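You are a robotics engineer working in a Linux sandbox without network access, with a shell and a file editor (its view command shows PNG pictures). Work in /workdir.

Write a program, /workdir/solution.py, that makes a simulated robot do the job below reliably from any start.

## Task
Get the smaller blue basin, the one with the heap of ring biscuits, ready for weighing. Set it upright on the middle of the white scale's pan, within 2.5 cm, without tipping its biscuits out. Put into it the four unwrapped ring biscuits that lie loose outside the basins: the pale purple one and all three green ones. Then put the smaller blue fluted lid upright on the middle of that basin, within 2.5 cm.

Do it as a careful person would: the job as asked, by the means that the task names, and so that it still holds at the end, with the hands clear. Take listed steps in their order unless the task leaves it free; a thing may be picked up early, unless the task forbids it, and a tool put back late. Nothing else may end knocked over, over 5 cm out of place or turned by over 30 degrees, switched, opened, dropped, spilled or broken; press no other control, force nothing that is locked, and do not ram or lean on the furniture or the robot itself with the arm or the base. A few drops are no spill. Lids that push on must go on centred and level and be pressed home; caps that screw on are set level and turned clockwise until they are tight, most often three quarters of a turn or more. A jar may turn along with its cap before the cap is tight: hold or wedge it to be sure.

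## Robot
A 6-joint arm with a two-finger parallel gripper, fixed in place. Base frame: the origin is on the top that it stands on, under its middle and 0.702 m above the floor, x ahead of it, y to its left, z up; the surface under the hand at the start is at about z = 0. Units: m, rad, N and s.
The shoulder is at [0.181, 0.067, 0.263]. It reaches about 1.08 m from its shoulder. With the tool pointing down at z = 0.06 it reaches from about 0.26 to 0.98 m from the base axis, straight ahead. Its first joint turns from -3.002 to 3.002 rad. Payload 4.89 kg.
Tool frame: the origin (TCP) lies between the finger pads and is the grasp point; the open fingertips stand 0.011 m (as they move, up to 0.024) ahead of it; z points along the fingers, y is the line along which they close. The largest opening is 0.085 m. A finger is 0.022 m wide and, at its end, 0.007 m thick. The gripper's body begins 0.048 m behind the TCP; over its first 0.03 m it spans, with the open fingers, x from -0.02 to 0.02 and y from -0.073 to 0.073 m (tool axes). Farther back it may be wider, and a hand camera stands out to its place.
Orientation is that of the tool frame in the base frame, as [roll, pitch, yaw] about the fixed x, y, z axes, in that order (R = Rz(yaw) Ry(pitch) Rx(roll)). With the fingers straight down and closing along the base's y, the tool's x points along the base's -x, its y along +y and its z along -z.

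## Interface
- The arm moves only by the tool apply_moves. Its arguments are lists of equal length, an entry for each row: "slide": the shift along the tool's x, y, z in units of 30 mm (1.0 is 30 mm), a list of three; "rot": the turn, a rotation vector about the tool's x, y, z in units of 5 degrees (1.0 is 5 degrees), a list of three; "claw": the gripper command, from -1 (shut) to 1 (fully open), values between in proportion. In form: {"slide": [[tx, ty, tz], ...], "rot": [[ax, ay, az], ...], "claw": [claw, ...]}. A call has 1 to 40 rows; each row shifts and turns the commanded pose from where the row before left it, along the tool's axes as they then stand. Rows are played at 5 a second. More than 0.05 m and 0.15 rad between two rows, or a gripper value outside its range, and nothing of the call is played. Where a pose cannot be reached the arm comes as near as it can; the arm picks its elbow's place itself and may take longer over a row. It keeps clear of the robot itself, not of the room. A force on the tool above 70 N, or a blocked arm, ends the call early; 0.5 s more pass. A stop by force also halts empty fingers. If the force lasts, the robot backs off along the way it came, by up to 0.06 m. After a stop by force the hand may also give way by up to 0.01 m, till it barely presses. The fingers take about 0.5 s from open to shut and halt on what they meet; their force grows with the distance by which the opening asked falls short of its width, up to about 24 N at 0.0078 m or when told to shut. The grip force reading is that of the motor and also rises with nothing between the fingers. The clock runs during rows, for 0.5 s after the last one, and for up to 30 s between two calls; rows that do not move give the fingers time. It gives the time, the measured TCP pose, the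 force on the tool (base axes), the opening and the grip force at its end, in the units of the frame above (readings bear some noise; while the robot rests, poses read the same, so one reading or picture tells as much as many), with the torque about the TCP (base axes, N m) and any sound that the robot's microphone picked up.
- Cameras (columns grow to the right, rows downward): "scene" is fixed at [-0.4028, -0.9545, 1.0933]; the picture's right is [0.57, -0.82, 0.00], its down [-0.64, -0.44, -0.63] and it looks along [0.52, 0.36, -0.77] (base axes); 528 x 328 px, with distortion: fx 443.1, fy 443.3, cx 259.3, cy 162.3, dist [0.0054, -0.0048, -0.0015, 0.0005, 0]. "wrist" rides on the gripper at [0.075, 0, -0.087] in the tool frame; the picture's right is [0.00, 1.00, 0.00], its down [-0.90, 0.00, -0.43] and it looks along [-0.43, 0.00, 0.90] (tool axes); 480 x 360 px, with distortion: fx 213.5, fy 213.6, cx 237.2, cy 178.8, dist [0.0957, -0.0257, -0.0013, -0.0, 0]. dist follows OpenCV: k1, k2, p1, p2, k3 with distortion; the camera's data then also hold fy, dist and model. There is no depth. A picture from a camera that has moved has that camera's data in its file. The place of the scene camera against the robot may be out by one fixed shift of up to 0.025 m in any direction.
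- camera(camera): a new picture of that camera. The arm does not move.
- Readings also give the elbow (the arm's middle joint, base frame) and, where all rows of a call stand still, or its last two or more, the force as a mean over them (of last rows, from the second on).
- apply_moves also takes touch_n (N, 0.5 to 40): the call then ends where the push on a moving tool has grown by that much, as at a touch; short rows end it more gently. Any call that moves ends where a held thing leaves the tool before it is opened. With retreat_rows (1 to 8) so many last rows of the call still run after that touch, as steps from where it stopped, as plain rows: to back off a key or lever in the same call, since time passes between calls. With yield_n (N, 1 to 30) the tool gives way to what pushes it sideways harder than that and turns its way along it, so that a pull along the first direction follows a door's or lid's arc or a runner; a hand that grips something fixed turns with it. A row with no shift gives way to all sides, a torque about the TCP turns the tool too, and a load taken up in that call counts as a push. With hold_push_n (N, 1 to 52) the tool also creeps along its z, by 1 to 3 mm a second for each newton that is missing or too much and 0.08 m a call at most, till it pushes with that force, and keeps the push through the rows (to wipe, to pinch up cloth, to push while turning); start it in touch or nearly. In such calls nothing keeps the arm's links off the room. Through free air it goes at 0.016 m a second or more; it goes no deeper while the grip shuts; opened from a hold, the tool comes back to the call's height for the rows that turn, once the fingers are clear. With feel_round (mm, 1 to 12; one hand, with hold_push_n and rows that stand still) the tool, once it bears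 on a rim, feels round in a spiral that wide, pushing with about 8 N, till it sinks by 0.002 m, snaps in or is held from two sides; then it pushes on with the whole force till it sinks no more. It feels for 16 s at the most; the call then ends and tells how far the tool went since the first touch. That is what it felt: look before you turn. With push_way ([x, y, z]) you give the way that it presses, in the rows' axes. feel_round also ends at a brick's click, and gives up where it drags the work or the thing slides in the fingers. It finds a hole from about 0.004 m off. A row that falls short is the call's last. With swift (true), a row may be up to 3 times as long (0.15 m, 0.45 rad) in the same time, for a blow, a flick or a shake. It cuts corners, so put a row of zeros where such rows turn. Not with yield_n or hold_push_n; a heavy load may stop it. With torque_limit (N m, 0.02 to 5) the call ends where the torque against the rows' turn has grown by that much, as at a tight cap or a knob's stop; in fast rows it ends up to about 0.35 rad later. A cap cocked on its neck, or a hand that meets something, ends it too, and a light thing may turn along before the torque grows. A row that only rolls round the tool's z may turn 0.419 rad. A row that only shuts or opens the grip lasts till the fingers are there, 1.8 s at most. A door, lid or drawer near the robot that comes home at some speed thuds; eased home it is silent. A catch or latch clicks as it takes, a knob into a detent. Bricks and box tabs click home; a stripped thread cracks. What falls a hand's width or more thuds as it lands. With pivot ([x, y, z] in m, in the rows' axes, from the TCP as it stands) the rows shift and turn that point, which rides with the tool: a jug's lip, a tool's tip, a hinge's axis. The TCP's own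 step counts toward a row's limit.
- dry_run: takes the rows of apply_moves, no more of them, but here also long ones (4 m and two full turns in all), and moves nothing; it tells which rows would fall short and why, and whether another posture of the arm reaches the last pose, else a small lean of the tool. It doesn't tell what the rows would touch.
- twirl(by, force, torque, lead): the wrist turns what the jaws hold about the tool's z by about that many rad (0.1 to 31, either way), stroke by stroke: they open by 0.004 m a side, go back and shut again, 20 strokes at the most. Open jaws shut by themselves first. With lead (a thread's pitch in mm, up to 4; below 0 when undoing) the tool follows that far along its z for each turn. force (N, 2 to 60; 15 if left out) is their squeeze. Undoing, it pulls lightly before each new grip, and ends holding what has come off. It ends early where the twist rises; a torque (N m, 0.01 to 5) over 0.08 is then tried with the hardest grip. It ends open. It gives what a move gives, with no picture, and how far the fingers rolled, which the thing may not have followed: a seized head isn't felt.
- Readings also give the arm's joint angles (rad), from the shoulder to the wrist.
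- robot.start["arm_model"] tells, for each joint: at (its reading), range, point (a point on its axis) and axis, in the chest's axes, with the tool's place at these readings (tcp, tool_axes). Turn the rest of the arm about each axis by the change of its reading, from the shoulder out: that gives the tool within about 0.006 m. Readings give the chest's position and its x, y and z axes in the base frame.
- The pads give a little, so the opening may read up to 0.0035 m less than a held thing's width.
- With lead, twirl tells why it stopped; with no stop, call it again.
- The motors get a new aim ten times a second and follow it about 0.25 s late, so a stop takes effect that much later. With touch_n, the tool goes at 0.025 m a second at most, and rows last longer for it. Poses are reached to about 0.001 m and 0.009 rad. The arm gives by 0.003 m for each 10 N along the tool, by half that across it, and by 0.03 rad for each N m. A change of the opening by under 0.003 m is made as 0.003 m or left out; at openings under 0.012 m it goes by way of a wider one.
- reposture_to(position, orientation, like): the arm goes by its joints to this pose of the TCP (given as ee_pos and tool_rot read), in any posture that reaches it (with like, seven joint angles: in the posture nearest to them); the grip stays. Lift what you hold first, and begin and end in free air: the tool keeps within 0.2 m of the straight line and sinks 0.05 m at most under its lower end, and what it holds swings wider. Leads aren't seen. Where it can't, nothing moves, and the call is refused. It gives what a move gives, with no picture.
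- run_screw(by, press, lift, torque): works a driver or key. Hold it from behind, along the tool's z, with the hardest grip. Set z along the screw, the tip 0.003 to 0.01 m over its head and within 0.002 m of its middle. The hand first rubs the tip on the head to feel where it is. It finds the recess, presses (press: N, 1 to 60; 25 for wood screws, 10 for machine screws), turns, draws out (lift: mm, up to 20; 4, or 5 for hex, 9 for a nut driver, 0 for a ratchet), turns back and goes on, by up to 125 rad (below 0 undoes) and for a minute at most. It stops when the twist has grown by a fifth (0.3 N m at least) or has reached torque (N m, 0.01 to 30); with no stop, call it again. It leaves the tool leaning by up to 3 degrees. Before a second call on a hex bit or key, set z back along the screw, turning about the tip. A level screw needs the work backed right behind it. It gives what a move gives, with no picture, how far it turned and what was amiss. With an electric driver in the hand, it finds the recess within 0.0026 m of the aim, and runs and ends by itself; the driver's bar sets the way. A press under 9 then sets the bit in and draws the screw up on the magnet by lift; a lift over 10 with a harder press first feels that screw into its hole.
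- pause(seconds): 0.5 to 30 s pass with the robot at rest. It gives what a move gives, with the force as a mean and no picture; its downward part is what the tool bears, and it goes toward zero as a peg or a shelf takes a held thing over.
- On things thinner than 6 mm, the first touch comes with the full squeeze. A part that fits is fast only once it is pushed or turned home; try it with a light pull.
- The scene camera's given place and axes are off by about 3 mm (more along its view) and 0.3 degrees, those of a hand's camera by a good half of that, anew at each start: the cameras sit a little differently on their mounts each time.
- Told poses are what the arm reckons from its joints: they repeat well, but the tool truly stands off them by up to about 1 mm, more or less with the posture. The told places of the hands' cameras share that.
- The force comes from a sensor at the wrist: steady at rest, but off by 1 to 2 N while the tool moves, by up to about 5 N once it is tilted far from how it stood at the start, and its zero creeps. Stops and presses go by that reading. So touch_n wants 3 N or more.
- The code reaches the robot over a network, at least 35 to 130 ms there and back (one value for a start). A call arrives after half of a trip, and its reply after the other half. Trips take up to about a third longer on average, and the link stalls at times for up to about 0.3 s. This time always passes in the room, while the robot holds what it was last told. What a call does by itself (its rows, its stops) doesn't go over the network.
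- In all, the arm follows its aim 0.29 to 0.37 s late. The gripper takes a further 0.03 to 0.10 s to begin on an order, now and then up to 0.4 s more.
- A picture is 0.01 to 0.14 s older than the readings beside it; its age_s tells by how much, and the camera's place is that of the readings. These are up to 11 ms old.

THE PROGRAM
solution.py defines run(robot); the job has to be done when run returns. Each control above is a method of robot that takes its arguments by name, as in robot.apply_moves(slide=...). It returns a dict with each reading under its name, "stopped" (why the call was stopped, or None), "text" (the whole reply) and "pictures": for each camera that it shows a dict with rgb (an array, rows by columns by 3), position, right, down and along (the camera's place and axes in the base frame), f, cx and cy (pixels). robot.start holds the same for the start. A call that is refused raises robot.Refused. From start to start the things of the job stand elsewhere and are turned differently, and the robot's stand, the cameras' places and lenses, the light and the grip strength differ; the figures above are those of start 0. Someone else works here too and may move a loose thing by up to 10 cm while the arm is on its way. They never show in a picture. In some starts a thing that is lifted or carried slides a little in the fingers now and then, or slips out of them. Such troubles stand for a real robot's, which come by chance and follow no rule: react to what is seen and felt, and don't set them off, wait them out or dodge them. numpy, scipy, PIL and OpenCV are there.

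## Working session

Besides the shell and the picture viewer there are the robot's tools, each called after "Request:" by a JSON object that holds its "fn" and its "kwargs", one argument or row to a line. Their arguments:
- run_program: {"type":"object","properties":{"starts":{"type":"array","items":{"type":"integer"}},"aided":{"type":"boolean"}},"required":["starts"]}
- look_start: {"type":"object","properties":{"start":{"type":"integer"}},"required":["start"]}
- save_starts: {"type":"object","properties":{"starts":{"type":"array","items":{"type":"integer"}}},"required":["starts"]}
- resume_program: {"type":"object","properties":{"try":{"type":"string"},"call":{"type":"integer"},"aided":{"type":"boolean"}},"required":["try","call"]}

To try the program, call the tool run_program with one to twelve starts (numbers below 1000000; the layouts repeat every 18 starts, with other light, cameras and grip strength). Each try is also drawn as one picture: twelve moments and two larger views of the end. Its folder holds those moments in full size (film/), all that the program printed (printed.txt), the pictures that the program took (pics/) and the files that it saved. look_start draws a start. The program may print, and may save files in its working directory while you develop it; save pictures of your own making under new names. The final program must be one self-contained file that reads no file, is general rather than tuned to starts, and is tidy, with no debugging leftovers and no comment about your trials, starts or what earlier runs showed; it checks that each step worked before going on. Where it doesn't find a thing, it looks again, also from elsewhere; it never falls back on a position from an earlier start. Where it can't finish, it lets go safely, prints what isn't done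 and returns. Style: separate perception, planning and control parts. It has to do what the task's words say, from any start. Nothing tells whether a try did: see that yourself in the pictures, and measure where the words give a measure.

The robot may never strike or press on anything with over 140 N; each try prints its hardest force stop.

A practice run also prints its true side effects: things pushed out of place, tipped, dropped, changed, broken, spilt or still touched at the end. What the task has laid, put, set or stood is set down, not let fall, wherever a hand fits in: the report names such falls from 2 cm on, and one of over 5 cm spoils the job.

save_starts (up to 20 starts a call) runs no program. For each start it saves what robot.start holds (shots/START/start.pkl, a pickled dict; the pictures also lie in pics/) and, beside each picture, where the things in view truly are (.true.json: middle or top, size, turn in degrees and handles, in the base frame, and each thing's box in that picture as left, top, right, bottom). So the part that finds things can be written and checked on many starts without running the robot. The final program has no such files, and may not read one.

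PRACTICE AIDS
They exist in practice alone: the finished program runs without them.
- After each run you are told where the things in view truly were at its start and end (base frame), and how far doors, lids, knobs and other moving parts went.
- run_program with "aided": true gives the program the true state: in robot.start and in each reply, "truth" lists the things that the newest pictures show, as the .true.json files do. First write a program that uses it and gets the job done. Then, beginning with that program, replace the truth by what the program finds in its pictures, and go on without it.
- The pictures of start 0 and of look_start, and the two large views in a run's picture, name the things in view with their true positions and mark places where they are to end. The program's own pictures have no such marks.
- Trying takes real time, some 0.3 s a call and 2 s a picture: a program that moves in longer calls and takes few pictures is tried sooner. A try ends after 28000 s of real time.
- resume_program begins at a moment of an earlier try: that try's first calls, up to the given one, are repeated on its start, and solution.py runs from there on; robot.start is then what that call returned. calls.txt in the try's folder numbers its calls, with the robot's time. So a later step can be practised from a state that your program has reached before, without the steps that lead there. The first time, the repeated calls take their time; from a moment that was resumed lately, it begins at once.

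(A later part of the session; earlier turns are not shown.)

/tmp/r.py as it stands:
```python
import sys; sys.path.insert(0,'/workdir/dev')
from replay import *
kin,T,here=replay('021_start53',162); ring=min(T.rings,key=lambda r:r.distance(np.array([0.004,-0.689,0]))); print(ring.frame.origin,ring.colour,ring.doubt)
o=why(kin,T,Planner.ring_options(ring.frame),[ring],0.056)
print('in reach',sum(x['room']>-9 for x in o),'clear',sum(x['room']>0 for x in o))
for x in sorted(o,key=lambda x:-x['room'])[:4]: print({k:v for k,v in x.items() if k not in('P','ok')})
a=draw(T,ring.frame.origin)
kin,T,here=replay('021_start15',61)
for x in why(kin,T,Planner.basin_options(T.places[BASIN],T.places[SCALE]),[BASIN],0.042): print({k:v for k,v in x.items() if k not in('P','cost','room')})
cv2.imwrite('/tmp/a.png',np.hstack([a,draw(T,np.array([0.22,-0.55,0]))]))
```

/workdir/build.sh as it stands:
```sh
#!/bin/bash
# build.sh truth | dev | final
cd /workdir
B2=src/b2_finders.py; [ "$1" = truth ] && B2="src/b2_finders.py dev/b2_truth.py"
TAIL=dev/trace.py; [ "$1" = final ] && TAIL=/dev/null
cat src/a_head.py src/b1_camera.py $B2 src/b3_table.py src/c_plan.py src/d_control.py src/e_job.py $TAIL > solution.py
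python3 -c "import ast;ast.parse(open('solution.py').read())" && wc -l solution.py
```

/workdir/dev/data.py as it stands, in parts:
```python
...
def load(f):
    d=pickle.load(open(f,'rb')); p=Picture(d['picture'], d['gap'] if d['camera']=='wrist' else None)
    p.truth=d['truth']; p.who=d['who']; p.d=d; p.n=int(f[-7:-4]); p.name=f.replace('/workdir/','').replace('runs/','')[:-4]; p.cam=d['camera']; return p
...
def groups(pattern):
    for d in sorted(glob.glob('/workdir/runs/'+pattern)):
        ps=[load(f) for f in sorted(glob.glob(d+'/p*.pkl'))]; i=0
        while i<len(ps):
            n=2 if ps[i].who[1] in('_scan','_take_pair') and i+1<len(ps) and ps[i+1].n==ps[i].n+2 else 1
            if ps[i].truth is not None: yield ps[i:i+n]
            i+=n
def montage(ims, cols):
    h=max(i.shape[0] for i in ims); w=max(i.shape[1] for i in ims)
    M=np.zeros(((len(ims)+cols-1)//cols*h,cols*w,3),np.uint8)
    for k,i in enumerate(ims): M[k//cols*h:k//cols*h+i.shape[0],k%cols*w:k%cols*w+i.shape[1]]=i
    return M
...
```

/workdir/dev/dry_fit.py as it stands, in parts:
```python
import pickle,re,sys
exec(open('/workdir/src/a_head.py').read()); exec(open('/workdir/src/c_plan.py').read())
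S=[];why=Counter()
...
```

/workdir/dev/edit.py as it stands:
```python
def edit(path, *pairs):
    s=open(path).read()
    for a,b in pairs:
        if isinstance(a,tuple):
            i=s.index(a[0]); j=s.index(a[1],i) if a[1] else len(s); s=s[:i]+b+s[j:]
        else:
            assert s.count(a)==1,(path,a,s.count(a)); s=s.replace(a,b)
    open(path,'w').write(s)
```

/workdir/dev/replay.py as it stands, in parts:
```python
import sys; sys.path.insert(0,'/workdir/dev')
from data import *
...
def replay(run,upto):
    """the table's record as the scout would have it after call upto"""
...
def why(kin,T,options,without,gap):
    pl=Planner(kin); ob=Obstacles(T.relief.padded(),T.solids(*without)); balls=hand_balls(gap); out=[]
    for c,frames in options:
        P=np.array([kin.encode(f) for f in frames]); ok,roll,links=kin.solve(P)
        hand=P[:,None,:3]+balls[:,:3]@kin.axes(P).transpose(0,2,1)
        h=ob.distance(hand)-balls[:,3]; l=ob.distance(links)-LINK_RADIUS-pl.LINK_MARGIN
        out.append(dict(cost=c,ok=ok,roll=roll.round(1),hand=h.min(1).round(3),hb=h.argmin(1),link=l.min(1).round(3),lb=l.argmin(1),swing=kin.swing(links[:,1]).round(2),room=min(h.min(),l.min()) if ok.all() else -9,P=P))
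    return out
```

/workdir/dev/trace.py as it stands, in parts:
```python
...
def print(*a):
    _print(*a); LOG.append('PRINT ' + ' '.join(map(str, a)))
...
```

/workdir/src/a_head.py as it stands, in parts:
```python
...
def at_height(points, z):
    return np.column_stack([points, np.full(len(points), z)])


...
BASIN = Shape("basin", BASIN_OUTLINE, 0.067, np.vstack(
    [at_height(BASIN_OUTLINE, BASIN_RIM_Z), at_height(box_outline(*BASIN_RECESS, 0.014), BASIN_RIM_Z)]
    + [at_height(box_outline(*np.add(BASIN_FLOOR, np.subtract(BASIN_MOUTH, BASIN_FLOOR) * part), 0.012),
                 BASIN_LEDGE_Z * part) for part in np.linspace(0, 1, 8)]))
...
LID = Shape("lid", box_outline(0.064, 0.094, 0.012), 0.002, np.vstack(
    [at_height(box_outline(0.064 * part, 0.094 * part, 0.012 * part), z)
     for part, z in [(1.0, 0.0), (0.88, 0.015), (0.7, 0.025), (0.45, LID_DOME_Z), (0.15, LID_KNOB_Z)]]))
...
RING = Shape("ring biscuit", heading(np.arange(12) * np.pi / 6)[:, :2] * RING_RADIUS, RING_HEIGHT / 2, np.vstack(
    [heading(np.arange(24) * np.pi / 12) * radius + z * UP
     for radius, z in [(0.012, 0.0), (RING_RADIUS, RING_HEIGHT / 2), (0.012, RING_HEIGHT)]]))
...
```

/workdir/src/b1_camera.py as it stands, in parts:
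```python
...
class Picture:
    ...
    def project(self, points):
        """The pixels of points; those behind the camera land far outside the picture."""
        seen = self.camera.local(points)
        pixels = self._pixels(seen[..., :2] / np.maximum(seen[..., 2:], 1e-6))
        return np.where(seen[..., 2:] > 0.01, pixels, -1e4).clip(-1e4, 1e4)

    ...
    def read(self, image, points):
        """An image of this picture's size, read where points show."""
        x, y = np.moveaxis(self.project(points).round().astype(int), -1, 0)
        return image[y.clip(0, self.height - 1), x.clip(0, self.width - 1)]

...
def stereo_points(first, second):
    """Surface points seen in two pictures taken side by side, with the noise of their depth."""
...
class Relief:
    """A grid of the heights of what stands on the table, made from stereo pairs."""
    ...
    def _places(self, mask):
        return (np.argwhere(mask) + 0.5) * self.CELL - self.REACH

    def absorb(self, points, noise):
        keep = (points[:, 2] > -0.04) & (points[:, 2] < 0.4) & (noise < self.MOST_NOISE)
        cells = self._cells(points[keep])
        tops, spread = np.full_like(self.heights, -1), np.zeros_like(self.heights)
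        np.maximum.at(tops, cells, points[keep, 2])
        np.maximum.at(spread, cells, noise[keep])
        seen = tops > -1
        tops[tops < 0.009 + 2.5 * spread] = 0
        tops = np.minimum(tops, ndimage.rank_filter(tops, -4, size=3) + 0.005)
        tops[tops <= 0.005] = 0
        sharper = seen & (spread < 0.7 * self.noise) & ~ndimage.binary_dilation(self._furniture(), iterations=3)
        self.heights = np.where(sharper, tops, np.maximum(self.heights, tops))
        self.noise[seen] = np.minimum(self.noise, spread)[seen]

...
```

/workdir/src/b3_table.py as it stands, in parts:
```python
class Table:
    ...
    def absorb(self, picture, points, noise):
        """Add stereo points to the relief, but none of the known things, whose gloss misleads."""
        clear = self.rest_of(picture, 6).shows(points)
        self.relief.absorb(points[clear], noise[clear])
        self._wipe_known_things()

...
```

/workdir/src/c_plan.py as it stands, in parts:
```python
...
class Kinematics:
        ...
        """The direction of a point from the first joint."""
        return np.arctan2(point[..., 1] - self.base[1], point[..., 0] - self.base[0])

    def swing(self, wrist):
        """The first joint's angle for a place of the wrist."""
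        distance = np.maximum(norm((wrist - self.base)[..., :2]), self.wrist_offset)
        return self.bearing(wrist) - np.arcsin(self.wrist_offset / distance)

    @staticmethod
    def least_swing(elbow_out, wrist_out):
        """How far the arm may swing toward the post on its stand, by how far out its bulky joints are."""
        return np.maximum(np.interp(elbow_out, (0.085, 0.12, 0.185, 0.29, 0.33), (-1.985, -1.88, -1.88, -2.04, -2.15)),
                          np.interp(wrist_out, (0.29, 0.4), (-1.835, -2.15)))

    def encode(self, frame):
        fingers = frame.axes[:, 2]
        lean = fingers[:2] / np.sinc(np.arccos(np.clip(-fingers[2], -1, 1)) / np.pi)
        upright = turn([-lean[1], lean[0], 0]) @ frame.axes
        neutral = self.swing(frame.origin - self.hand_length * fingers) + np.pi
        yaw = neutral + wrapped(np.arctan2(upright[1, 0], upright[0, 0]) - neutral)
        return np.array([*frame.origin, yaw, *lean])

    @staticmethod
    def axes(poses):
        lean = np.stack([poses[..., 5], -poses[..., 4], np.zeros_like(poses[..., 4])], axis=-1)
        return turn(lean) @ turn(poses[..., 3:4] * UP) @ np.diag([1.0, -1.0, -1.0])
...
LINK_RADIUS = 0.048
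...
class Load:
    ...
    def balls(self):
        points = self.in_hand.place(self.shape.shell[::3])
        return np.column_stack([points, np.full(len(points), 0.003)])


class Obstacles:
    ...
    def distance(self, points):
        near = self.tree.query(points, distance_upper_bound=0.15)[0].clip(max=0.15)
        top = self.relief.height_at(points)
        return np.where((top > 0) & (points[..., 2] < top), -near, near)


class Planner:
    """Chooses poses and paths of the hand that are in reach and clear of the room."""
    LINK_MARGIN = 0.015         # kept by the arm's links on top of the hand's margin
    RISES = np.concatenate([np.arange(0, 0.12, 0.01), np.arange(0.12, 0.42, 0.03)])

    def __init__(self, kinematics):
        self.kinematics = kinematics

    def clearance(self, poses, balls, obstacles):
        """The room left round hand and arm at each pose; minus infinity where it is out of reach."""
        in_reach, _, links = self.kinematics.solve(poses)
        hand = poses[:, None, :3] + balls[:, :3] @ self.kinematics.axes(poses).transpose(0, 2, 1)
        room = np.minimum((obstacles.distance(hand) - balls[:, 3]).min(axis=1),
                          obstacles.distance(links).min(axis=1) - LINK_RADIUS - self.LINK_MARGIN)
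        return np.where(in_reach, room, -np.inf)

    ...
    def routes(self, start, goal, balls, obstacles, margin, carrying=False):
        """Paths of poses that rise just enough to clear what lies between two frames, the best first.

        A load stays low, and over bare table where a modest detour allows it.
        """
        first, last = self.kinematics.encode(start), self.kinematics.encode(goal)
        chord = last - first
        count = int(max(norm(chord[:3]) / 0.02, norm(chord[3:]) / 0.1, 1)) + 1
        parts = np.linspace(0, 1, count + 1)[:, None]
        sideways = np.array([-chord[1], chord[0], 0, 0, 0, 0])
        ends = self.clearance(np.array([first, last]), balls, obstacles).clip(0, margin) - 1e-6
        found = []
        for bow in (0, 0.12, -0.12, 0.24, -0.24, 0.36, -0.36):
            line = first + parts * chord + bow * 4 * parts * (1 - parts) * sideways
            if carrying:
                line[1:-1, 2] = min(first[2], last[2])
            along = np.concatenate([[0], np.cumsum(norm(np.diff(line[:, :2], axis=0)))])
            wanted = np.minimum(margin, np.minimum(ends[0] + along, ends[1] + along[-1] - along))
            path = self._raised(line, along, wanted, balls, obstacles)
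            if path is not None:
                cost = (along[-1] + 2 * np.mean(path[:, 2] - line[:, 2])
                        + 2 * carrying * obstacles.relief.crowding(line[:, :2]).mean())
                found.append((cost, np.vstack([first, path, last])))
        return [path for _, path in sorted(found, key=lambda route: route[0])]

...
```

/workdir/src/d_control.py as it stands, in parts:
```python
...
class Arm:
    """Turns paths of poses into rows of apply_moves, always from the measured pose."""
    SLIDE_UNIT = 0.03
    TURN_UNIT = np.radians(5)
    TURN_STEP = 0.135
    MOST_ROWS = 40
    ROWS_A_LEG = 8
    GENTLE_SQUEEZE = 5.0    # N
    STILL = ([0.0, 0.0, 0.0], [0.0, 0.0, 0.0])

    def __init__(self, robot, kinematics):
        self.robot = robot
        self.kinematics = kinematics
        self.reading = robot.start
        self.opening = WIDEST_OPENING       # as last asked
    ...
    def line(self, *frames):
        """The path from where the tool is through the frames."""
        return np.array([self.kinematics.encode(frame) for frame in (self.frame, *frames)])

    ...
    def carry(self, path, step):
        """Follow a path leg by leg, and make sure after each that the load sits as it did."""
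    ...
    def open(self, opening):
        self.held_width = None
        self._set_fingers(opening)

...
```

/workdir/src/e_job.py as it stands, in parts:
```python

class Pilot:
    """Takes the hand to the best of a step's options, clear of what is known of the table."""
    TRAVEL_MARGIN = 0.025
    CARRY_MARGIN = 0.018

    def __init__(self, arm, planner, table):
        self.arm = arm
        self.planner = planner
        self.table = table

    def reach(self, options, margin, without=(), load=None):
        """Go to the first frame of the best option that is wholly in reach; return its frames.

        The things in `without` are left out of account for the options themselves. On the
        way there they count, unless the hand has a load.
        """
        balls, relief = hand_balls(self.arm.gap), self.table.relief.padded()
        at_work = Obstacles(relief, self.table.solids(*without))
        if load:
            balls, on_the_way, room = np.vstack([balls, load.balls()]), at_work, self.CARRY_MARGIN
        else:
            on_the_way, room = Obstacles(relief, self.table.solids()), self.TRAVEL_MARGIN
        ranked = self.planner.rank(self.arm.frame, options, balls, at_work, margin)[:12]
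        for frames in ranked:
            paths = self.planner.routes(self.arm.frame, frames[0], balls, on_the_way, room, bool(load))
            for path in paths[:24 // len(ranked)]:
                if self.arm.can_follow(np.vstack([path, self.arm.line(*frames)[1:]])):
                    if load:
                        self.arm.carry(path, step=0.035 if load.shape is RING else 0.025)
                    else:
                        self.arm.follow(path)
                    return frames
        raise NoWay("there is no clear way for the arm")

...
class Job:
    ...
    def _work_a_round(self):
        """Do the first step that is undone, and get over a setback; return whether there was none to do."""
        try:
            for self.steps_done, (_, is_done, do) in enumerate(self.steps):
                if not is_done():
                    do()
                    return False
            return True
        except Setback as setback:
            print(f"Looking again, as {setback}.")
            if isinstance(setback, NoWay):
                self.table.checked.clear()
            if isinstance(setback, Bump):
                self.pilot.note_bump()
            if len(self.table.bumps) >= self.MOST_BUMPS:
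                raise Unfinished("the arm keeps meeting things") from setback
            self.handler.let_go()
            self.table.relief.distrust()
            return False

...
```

View /tmp/b.png

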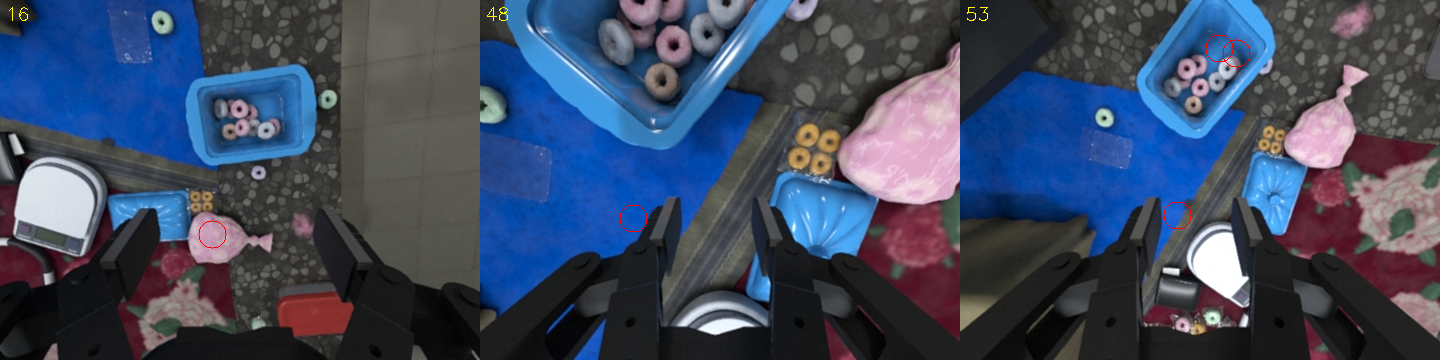

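```bash
cd /workdir && cat > /tmp/sp2.py <<'E'
import sys; sys.path.insert(0,'/workdir/dev')
from replay import *
res=[]; ims=[]
for g in groups(sys.argv[1]):
    if len(g)!=2: continue
    pts,noise=stereo_points(*g)
    R=Relief(); R.absorb(pts,noise)
    H=R.heights
    F=np.minimum(H,ndimage.rank_filter(H,-int(sys.argv[2]),size=9)+0.03)
    cut=(H-F>0.02)
    lab,n=ndimage.label(cut,np.ones((3,3)))
    for k in range(1,n+1):
        m=lab==k; pl=R._places(m).mean(0); h=H[m].max()
        px=g[0].project(np.array([*pl,h]))
        if h-F[m].max()<0.04: continue
        res.append((g[0].name,int(m.sum()),pl.round(3).tolist(),round(h,3),round(F[m].max(),3)))
        im=cv2.copyMakeBorder(g[0].rgb[...,::-1].copy(),50,50,50,50,0); x,y=(px+50).astype(int).clip(50,[529,409])
        cv2.circle(im,(int(x),int(y)),8,(0,0,255),1); im=im[y-50:y+50,x-50:x+50].copy()
        cv2.putText(im,f"{m.sum()} {h:.2f}>{F[m].max():.2f}",(2,12),0,0.35,(0,255,255),1); ims.append(im)
print(len(res))
cv2.imwrite('/tmp/a.png',montage(ims[:126],14))
E
time python3 /tmp/sp2.py '015_start2[0-4]' 16; grep -n "rings (\|PRINT" runs/021_start53/log.txt | cut -c1-260
```

```text
37
5:   rings (1.7s): p [-0.129 -1.116  0.003] 2.31, p [-0.118 -1.263  0.003] 1.84, g [-0.112 -0.436  0.003] 2.05, p [-0.057 -1.098  0.003] 2.01, p [-0.019 -1.053  0.003] 1.68, p [-0.005 -1.103  0.003] 1.91, p [ 0.001 -0.926  0.003] 2.22, p [ 0.045 -1.121  0.003]
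15:   rings (1.3s): p [-0.124 -1.257  0.019] 1.56, p [-0.106 -1.09   0.043] 2.14, p [-0.061 -1.27  -0.008] 2.25, p [-0.049 -1.084  0.029] 1.90, p [-0.013 -1.096  0.02 ] 1.56, p [ 0.002 -1.03   0.044] 1.94, p [-0.004 -0.922  0.02 ] 1.91, p [ 0.033 -1.117  0.018
22:   rings (1.8s): p [-0.396 -1.438 -0.   ] 2.94, p [-0.339 -1.206  0.011] 2.16, p [-0.319 -1.298  0.011] 1.99, p [-0.312 -1.405  0.01 ] 2.12, p [-0.278 -1.335  0.012] 2.14, p [-0.272 -1.23   0.006] 1.91, p [-0.25  -1.398 -0.004] 2.09, p [-0.23  -1.203  0.011
31:   rings (1.3s): g [-0.002 -0.686  0.003] 0.34, g [ 0.471 -0.565  0.009] -0.07, p [ 0.525 -0.498  0.004] 0.00, g [ 0.684 -0.589  0.006] 0.26
38:   rings (1.1s): g [ 0.471 -0.564  0.008] -0.09, p [ 0.524 -0.498  0.003] 0.05, g [ 0.684 -0.589  0.003] 0.24
54:PRINT FAULT slip_basin 4/23 at [ 0.442 -0.516  0.103]
59:PRINT Looking again, as what was held slipped out of the fingers.
95:   rings (0.5s): g [ 0.473 -0.566  0.006] 0.21, p [ 0.526 -0.5    0.005] -0.03, p [ 0.67  -0.554 -0.008] 2.42, g [ 0.688 -0.591  0.003] 0.89
99:   rings (0.3s): g [ 0.473 -0.565  0.006] 0.08, p [ 0.526 -0.499  0.006] 0.15
127:   rings (0.7s): p [ 0.527 -0.502  0.002] 0.22
131:   rings (0.3s): p [ 0.527 -0.502  0.002] 0.13
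165:   rings (1.3s): g [ 0.006 -0.686  0.011] -0.33, g [ 0.071 -0.956  0.014] 1.75, p [ 0.083 -0.997  0.022] 1.64
170:   rings (1.5s): g [-0.639 -0.749  0.003] 2.10, p [-0.581 -0.901  0.008] 2.15, g [-0.501 -1.078  0.007] 2.42, p [-0.483 -0.983  0.013] 2.10, p [-0.002 -0.931  0.003] 2.10, g [ 0.004 -0.685  0.005] 0.17, p [ 0.007 -1.061  0.003] 2.02, g [ 0.069 -0.955  0.01
175:   rings (1.1s): p [-0.522 -0.854  0.003] 3.48, p [-0.109 -1.101  0.031] 2.13, p [-0.051 -1.079  0.036] 2.15, p [-0.016 -1.102  0.014] 1.61, p [-0.006 -0.926  0.015] 2.08, p [-1.000e-03 -1.033e+00  4.100e-02] 1.78, p [ 0.209 -0.062 -0.   ] 1.79, g [ 0.297 
180:   rings (1.5s): p [-0.919 -0.428  0.054] 2.77, p [-0.906 -0.429  0.061] 2.71, p [-0.82  -0.52   0.102] 2.39, p [-0.9   -0.696  0.042] 2.57, p [-0.872 -0.359  0.003] 2.19, p [-0.774 -0.722  0.052] 2.13, g [-0.829 -0.307  0.003] 2.72, p [-0.477 -0.982  0.01
185:   rings (0.8s): p [-0.044 -1.095  0.026] 2.07, p [-0.048 -1.177  0.007] 1.87, p [ 0.004 -1.04   0.039] 2.59, p [-0.007 -0.942  0.004] 2.33, g [ 0.007 -0.688  0.008] -0.23, g [ 0.071 -0.963  0.008] 2.41
187:PRINT Looking again, as there is no clear way for the arm.
204:   rings (1.7s): p [-0.245 -1.225 -0.006] 1.80, p [-0.105 -1.1    0.039] 2.06, p [-0.071 -1.122  0.003] 2.61, p [-0.046 -1.09   0.029] 1.99, p [-0.012 -1.107  0.014] 1.67, p [ 0.003 -1.038  0.039] 1.98, p [-0.002 -0.928  0.017] 1.77, g [ 0.005 -0.689  0.00
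211:   rings (1.7s): p [-0.129 -1.116  0.003] 2.37, p [-0.118 -1.263  0.003] 1.80, p [-0.056 -1.098  0.003] 2.04, p [-0.019 -1.053  0.003] 1.90, p [-0.005 -1.103  0.003] 1.97, g [ 0.021 -0.685  0.003] 0.55, p [ 0.046 -1.121  0.003] 1.58, g [ 0.244 -0.071  0.00
219:   rings (1.5s): p [ 0.027 -1.131  0.003] 2.01, g [ 0.06  -0.961  0.003] 2.54, p [ 0.067 -1.01   0.003] 2.09, p [ 0.617 -1.186  0.006] 2.35, g [ 0.659 -0.795 -0.004] 2.44, p [ 0.676 -0.892  0.003] 2.23, g [ 0.685 -0.589  0.003] 0.52
225:   rings (1.4s): p [-0.009 -0.928  0.012] 2.60, p [-0.008 -0.954  0.003] 2.69, g [ 0.002 -0.686  0.009] -0.03, g [ 0.405 -0.318 -0.008] 1.75, g [ 0.682 -0.589  0.009] 0.60
231:   rings (1.0s): g [ 0.004 -0.686  0.007] -0.14
238:   rings (1.5s): g [-0.184 -1.017  0.003] 2.86, p [-0.129 -1.116  0.003] 2.34, p [-0.117 -1.263  0.003] 1.81, p [-0.056 -1.098  0.003] 2.00, p [-0.019 -1.053  0.003] 1.93, p [-0.005 -1.103  0.003] 1.98, g [ 0.021 -0.684  0.003] 0.77, p [ 0.045 -1.121  0.00
244:   rings (1.3s): p [-0.265 -1.018 -0.019] 2.87, p [-0.138 -1.129  0.02 ] 2.24, p [-0.109 -1.095  0.042] 2.19, g [-0.076 -1.038  0.035] 1.96, p [-0.051 -1.088  0.028] 2.02, p [-0.015 -1.108  0.009] 1.41, p [-0.006 -0.926  0.018] 1.79, g [ 0.001 -0.688  0.01
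250:   rings (1.3s): g [-0.491 -1.07   0.016] 2.49, p [-0.474 -1.285  0.025] 2.86, p [-0.49  -0.99   0.003] 2.35, g [-0.438 -1.233  0.008] 2.00, p [-0.432 -1.155  0.018] 1.68, p [-0.437 -1.097  0.013] 2.32, p [-0.395 -1.365  0.019] 2.31, p [-0.382 -1.175  0.01
257:   rings (1.3s): g [-0.185 -1.017  0.003] 2.78, p [-0.129 -1.116  0.003] 2.37, p [-0.118 -1.263  0.003] 1.78, p [-0.057 -1.098  0.003] 2.02, p [-0.019 -1.053  0.003] 1.91, p [-0.005 -1.102  0.003] 1.92, g [ 0.021 -0.684  0.003] 0.70, p [ 0.045 -1.121  0.00
259:PRINT Stopped, as the scale was not found. Not done: set the basin on the scale; put the loose biscuits into the basin; put the lid on the basin.
real	0m32.718s
user	0m29.285s
sys	0m3.741s
```

View /tmp/a.png

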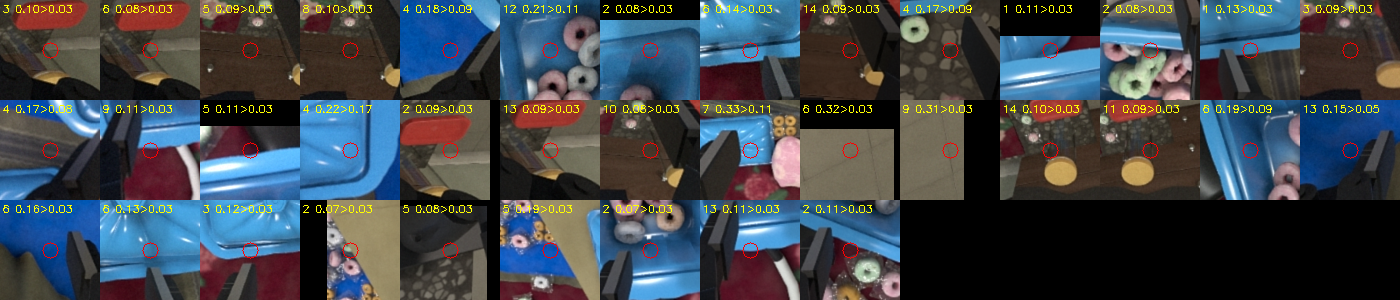

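```bash
cd /workdir && cat > /tmp/e.py <<'E'
import sys; sys.path.insert(0,'/workdir/dev')
from edit import edit
edit('src/b1_camera.py',
("""        tops = np.minimum(tops, ndimage.rank_filter(tops, -4, size=3) + 0.005)
        tops[tops <= 0.005] = 0
""","""        tops = self._despeckled(tops)
"""),
("""    def absorb(self, points, noise):
""","""    @staticmethod
    def _despeckled(tops):
        \"\"\"Heights without those that too few of their neighbours bear out, which come of false matches.\"\"\"
        tops = np.minimum(tops, ndimage.rank_filter(tops, -4, size=3) + 0.005)
        support = ndimage.rank_filter(tops, -16, size=9)
        tops = np.where(tops > support + 0.03, support, tops)
        return np.where(tops > 0.005, tops, 0)

    def absorb(self, points, noise):
"""))
edit('src/c_plan.py',
("""        return np.where((top > 0) & (points[..., 2] < top), -near, near)
""","""        return np.where((top > 0) & (points[..., 2] < top), -near, near)

    def crowding(self, points):
        \"\"\"For each point as seen from above, from zero to one: how little bare table there is round it.\"\"\"
        return np.maximum(self.relief.crowding(points), self.tree.query(at_height(points, 0.03))[0] < 0.03)
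"""),
("obstacles.relief.crowding(line[:, :2]).mean())","obstacles.crowding(line[:, :2]).mean())"))
edit('src/d_control.py',
("ROWS_A_LEG = 8","ROWS_A_LEG = 4"),
("self.arm.carry(path, step=0.035 if load.shape is RING else 0.025)","self.arm.carry(path, self.CARRY_STEPS[load.shape])"),
("""    CARRY_MARGIN = 0.018
""","""    CARRY_MARGIN = 0.018
    CARRY_STEPS = {RING: 0.035, LID: 0.025, BASIN: 0.013}
""")) if 'class Pilot' in open('src/d_control.py').read() else None
E
grep -ln "class Pilot" src/*
```

```text
src/e_job.py
```

```bash
cd /workdir && cat > /tmp/e.py <<'E'
import sys; sys.path.insert(0,'/workdir/dev')
from edit import edit
edit('src/b1_camera.py',
("""        tops = np.minimum(tops, ndimage.rank_filter(tops, -4, size=3) + 0.005)
        tops[tops <= 0.005] = 0
""","""        tops = self._despeckled(tops)
"""),
("""    def absorb(self, points, noise):
""","""    @staticmethod
    def _despeckled(tops):
        \"\"\"Heights without those that too few of their neighbours bear out, which come of false matches.\"\"\"
        tops = np.minimum(tops, ndimage.rank_filter(tops, -4, size=3) + 0.005)
        tops[tops <= 0.005] = 0
        support = ndimage.rank_filter(tops, -16, size=9)
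        return np.where(tops > support + 0.03, support, tops)

    def absorb(self, points, noise):
"""))
edit('src/c_plan.py',
("""        return np.where((top > 0) & (points[..., 2] < top), -near, near)
""","""        return np.where((top > 0) & (points[..., 2] < top), -near, near)

    def crowding(self, points):
        \"\"\"For each point as seen from above, from zero to one: how little bare table there is round it.\"\"\"
        return np.maximum(self.relief.crowding(points), self.tree.query(at_height(points, 0.03))[0] < 0.03)
"""),
("obstacles.relief.crowding(line[:, :2]).mean())","obstacles.crowding(line[:, :2]).mean())"))
edit('src/d_control.py',("ROWS_A_LEG = 8","ROWS_A_LEG = 4"))
edit('src/e_job.py',
("self.arm.carry(path, step=0.035 if load.shape is RING else 0.025)","self.arm.carry(path, self.CARRY_STEPS[load.shape])"),
("""    CARRY_MARGIN = 0.018
""","""    CARRY_MARGIN = 0.018
    CARRY_STEPS = {RING: 0.035, LID: 0.025, BASIN: 0.013}
"""),
("""                self.table.checked.clear()
""","""                self.table.checked -= {BASIN, LID}
"""))
E
python3 /tmp/e.py && ./build.sh dev && time python3 /tmp/r.py
```

```text
1741 solution.py
[ 0.00737572 -0.68753483  0.00835757] green -0.23455161
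in reach 210 clear 6
{'cost': np.float64(1.759470216688029), 'roll': array([-2.6, -2.6, -2.6, -2.6]), 'hand': array([0.028, 0.022, 0.014, 0.014]), 'hb': array([12, 16, 20, 20]), 'link': array([0.029, 0.016, 0.003, 0.003]), 'lb': array([7, 7, 7, 7]), 'swing': array([-1.67, -1.69, -1.7 , -1.7 ]), 'room': np.float64(0.0031667426607721316)}
{'cost': np.float64(1.759470216688029), 'roll': array([0.6, 0.6, 0.5, 0.5]), 'hand': array([0.028, 0.022, 0.014, 0.014]), 'hb': array([15, 19, 23, 23]), 'link': array([0.029, 0.016, 0.003, 0.003]), 'lb': array([7, 7, 7, 7]), 'swing': array([-1.67, -1.69, -1.7 , -1.7 ]), 'room': np.float64(0.0031667426607721316)}
{'cost': np.float64(1.759470216688029), 'roll': array([2.8, 2.8, 2.8, 2.8]), 'hand': array([0.003, 0.006, 0.018, 0.007]), 'hb': array([21, 21, 21, 27]), 'link': array([0.036, 0.023, 0.026, 0.007]), 'lb': array([10, 10,  7,  7]), 'swing': array([-1.73, -1.74, -1.75, -1.75]), 'room': np.float64(0.003022808567449388)}
{'cost': np.float64(1.759470216688029), 'roll': array([-0.3, -0.3, -0.4, -0.4]), 'hand': array([0.003, 0.006, 0.018, 0.024]), 'hb': array([22, 22, 22, 25]), 'link': array([0.036, 0.023, 0.026, 0.007]), 'lb': array([10, 10,  7,  7]), 'swing': array([-1.73, -1.74, -1.75, -1.75]), 'room': np.float64(0.0030228085674493775)}
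{'ok': array([False,  True,  True]), 'roll': array([-1.4, -1.5, -0.1]), 'hand': array([0.036, 0.003, 0.02 ]), 'hb': array([0, 1, 2]), 'link': array([0.061, 0.011, 0.087]), 'lb': array([8, 8, 0]), 'swing': array([-1.18, -1.2 , -1.4 ])}
{'ok': array([False,  True,  True]), 'roll': array([-1.4, -1.5,  2.4]), 'hand': array([0.036, 0.003, 0.02 ]), 'hb': array([0, 1, 0]), 'link': array([0.061, 0.011, 0.087]), 'lb': array([8, 8, 0]), 'swing': array([-1.18, -1.2 , -1.89])}
{'ok': array([ True,  True,  True]), 'roll': array([1.6, 1.6, 2.4]), 'hand': array([0.058, 0.01 , 0.02 ]), 'hb': array([1, 1, 0]), 'link': array([0.087, 0.087, 0.087]), 'lb': array([0, 0, 0]), 'swing': array([-1.29, -1.29, -1.89])}
{'ok': array([ True,  True,  True]), 'roll': array([ 1.6,  1.6, -0.1]), 'hand': array([0.058, 0.01 , 0.02 ]), 'hb': array([1, 1, 2]), 'link': array([0.087, 0.087, 0.087]), 'lb': array([0, 0, 0]), 'swing': array([-1.29, -1.29, -1.4 ])}
{'ok': array([False,  True, False]), 'roll': array([1.7, 1.7, 3. ]), 'hand': array([0.036, 0.003, 0.02 ]), 'hb': array([3, 2, 1]), 'link': array([0.061, 0.011, 0.087]), 'lb': array([8, 8, 0]), 'swing': array([-1.18, -1.2 , -1.4 ])}
{'ok': array([False,  True,  True]), 'roll': array([ 1.7,  1.7, -0.7]), 'hand': array([0.036, 0.003, 0.02 ]), 'hb': array([3, 2, 3]), 'link': array([0.061, 0.011, 0.087]), 'lb': array([8, 8, 0]), 'swing': array([-1.18, -1.2 , -1.89])}
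{'ok': array([ True,  True,  True]), 'roll': array([-1.5, -1.5, -0.7]), 'hand': array([0.058, 0.01 , 0.02 ]), 'hb': array([2, 2, 3]), 'link': array([0.087, 0.087, 0.087]), 'lb': array([0, 0, 0]), 'swing': array([-1.29, -1.29, -1.89])}
{'ok': array([ True,  True, False]), 'roll': array([-1.5, -1.5,  3. ]), 'hand': array([0.058, 0.01 , 0.02 ]), 'hb': array([2, 2, 1]), 'link': array([0.087, 0.087, 0.087]), 'lb': array([0, 0, 0]), 'swing': array([-1.29, -1.29, -1.4 ])}
real	0m24.325s
user	0m23.222s
sys	0m1.502s
```

View /tmp/a.png

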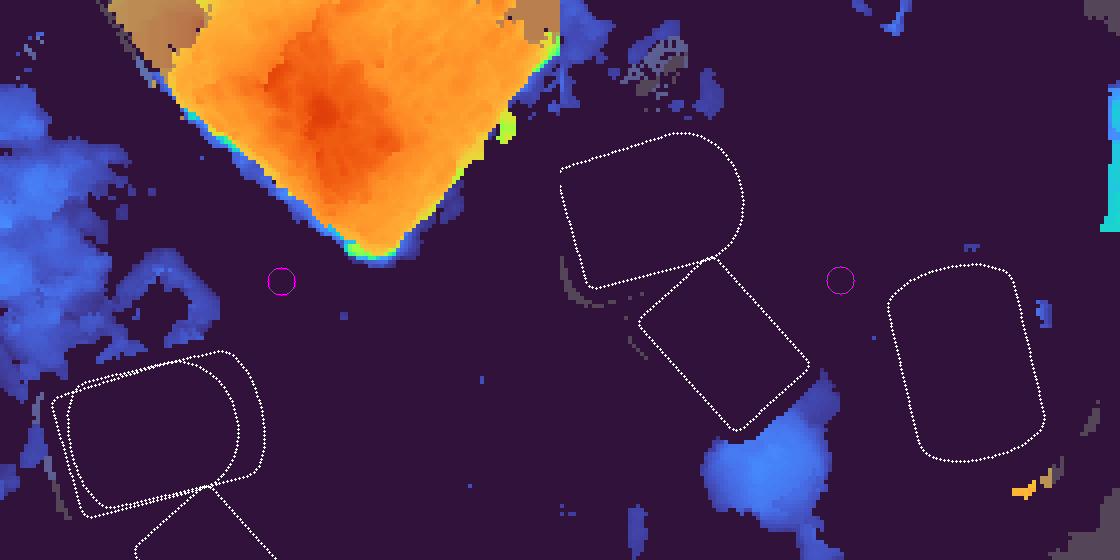

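```bash
cd /workdir && cat > /tmp/e.py <<'E'
import sys; sys.path.insert(0,'/workdir/dev')
from edit import edit
edit('src/c_plan.py',
("""    LINK_MARGIN = 0.015         # kept by the arm's links on top of the hand's margin
""",""),
("""        \"\"\"The room left round hand and arm at each pose; minus infinity where it is out of reach.\"\"\"
""","""        \"\"\"The room left round hand and arm at each pose; minus infinity where it is out of reach.

        The links feel no touch, so only a part of their room counts.
        \"\"\"
"""),
("""        room = np.minimum((obstacles.distance(hand) - balls[:, 3]).min(axis=1),
                          obstacles.distance(links).min(axis=1) - LINK_RADIUS - self.LINK_MARGIN)
""","""        spare = obstacles.distance(links).min(axis=1) - LINK_RADIUS
        room = np.minimum((obstacles.distance(hand) - balls[:, 3]).min(axis=1),
                          np.maximum(spare - 0.015, spare / 2 - 0.003))
"""))
edit('dev/replay.py',("-pl.LINK_MARGIN","-0.015"))
E
python3 /tmp/e.py && ./build.sh dev
```

```text
1744 solution.py
```

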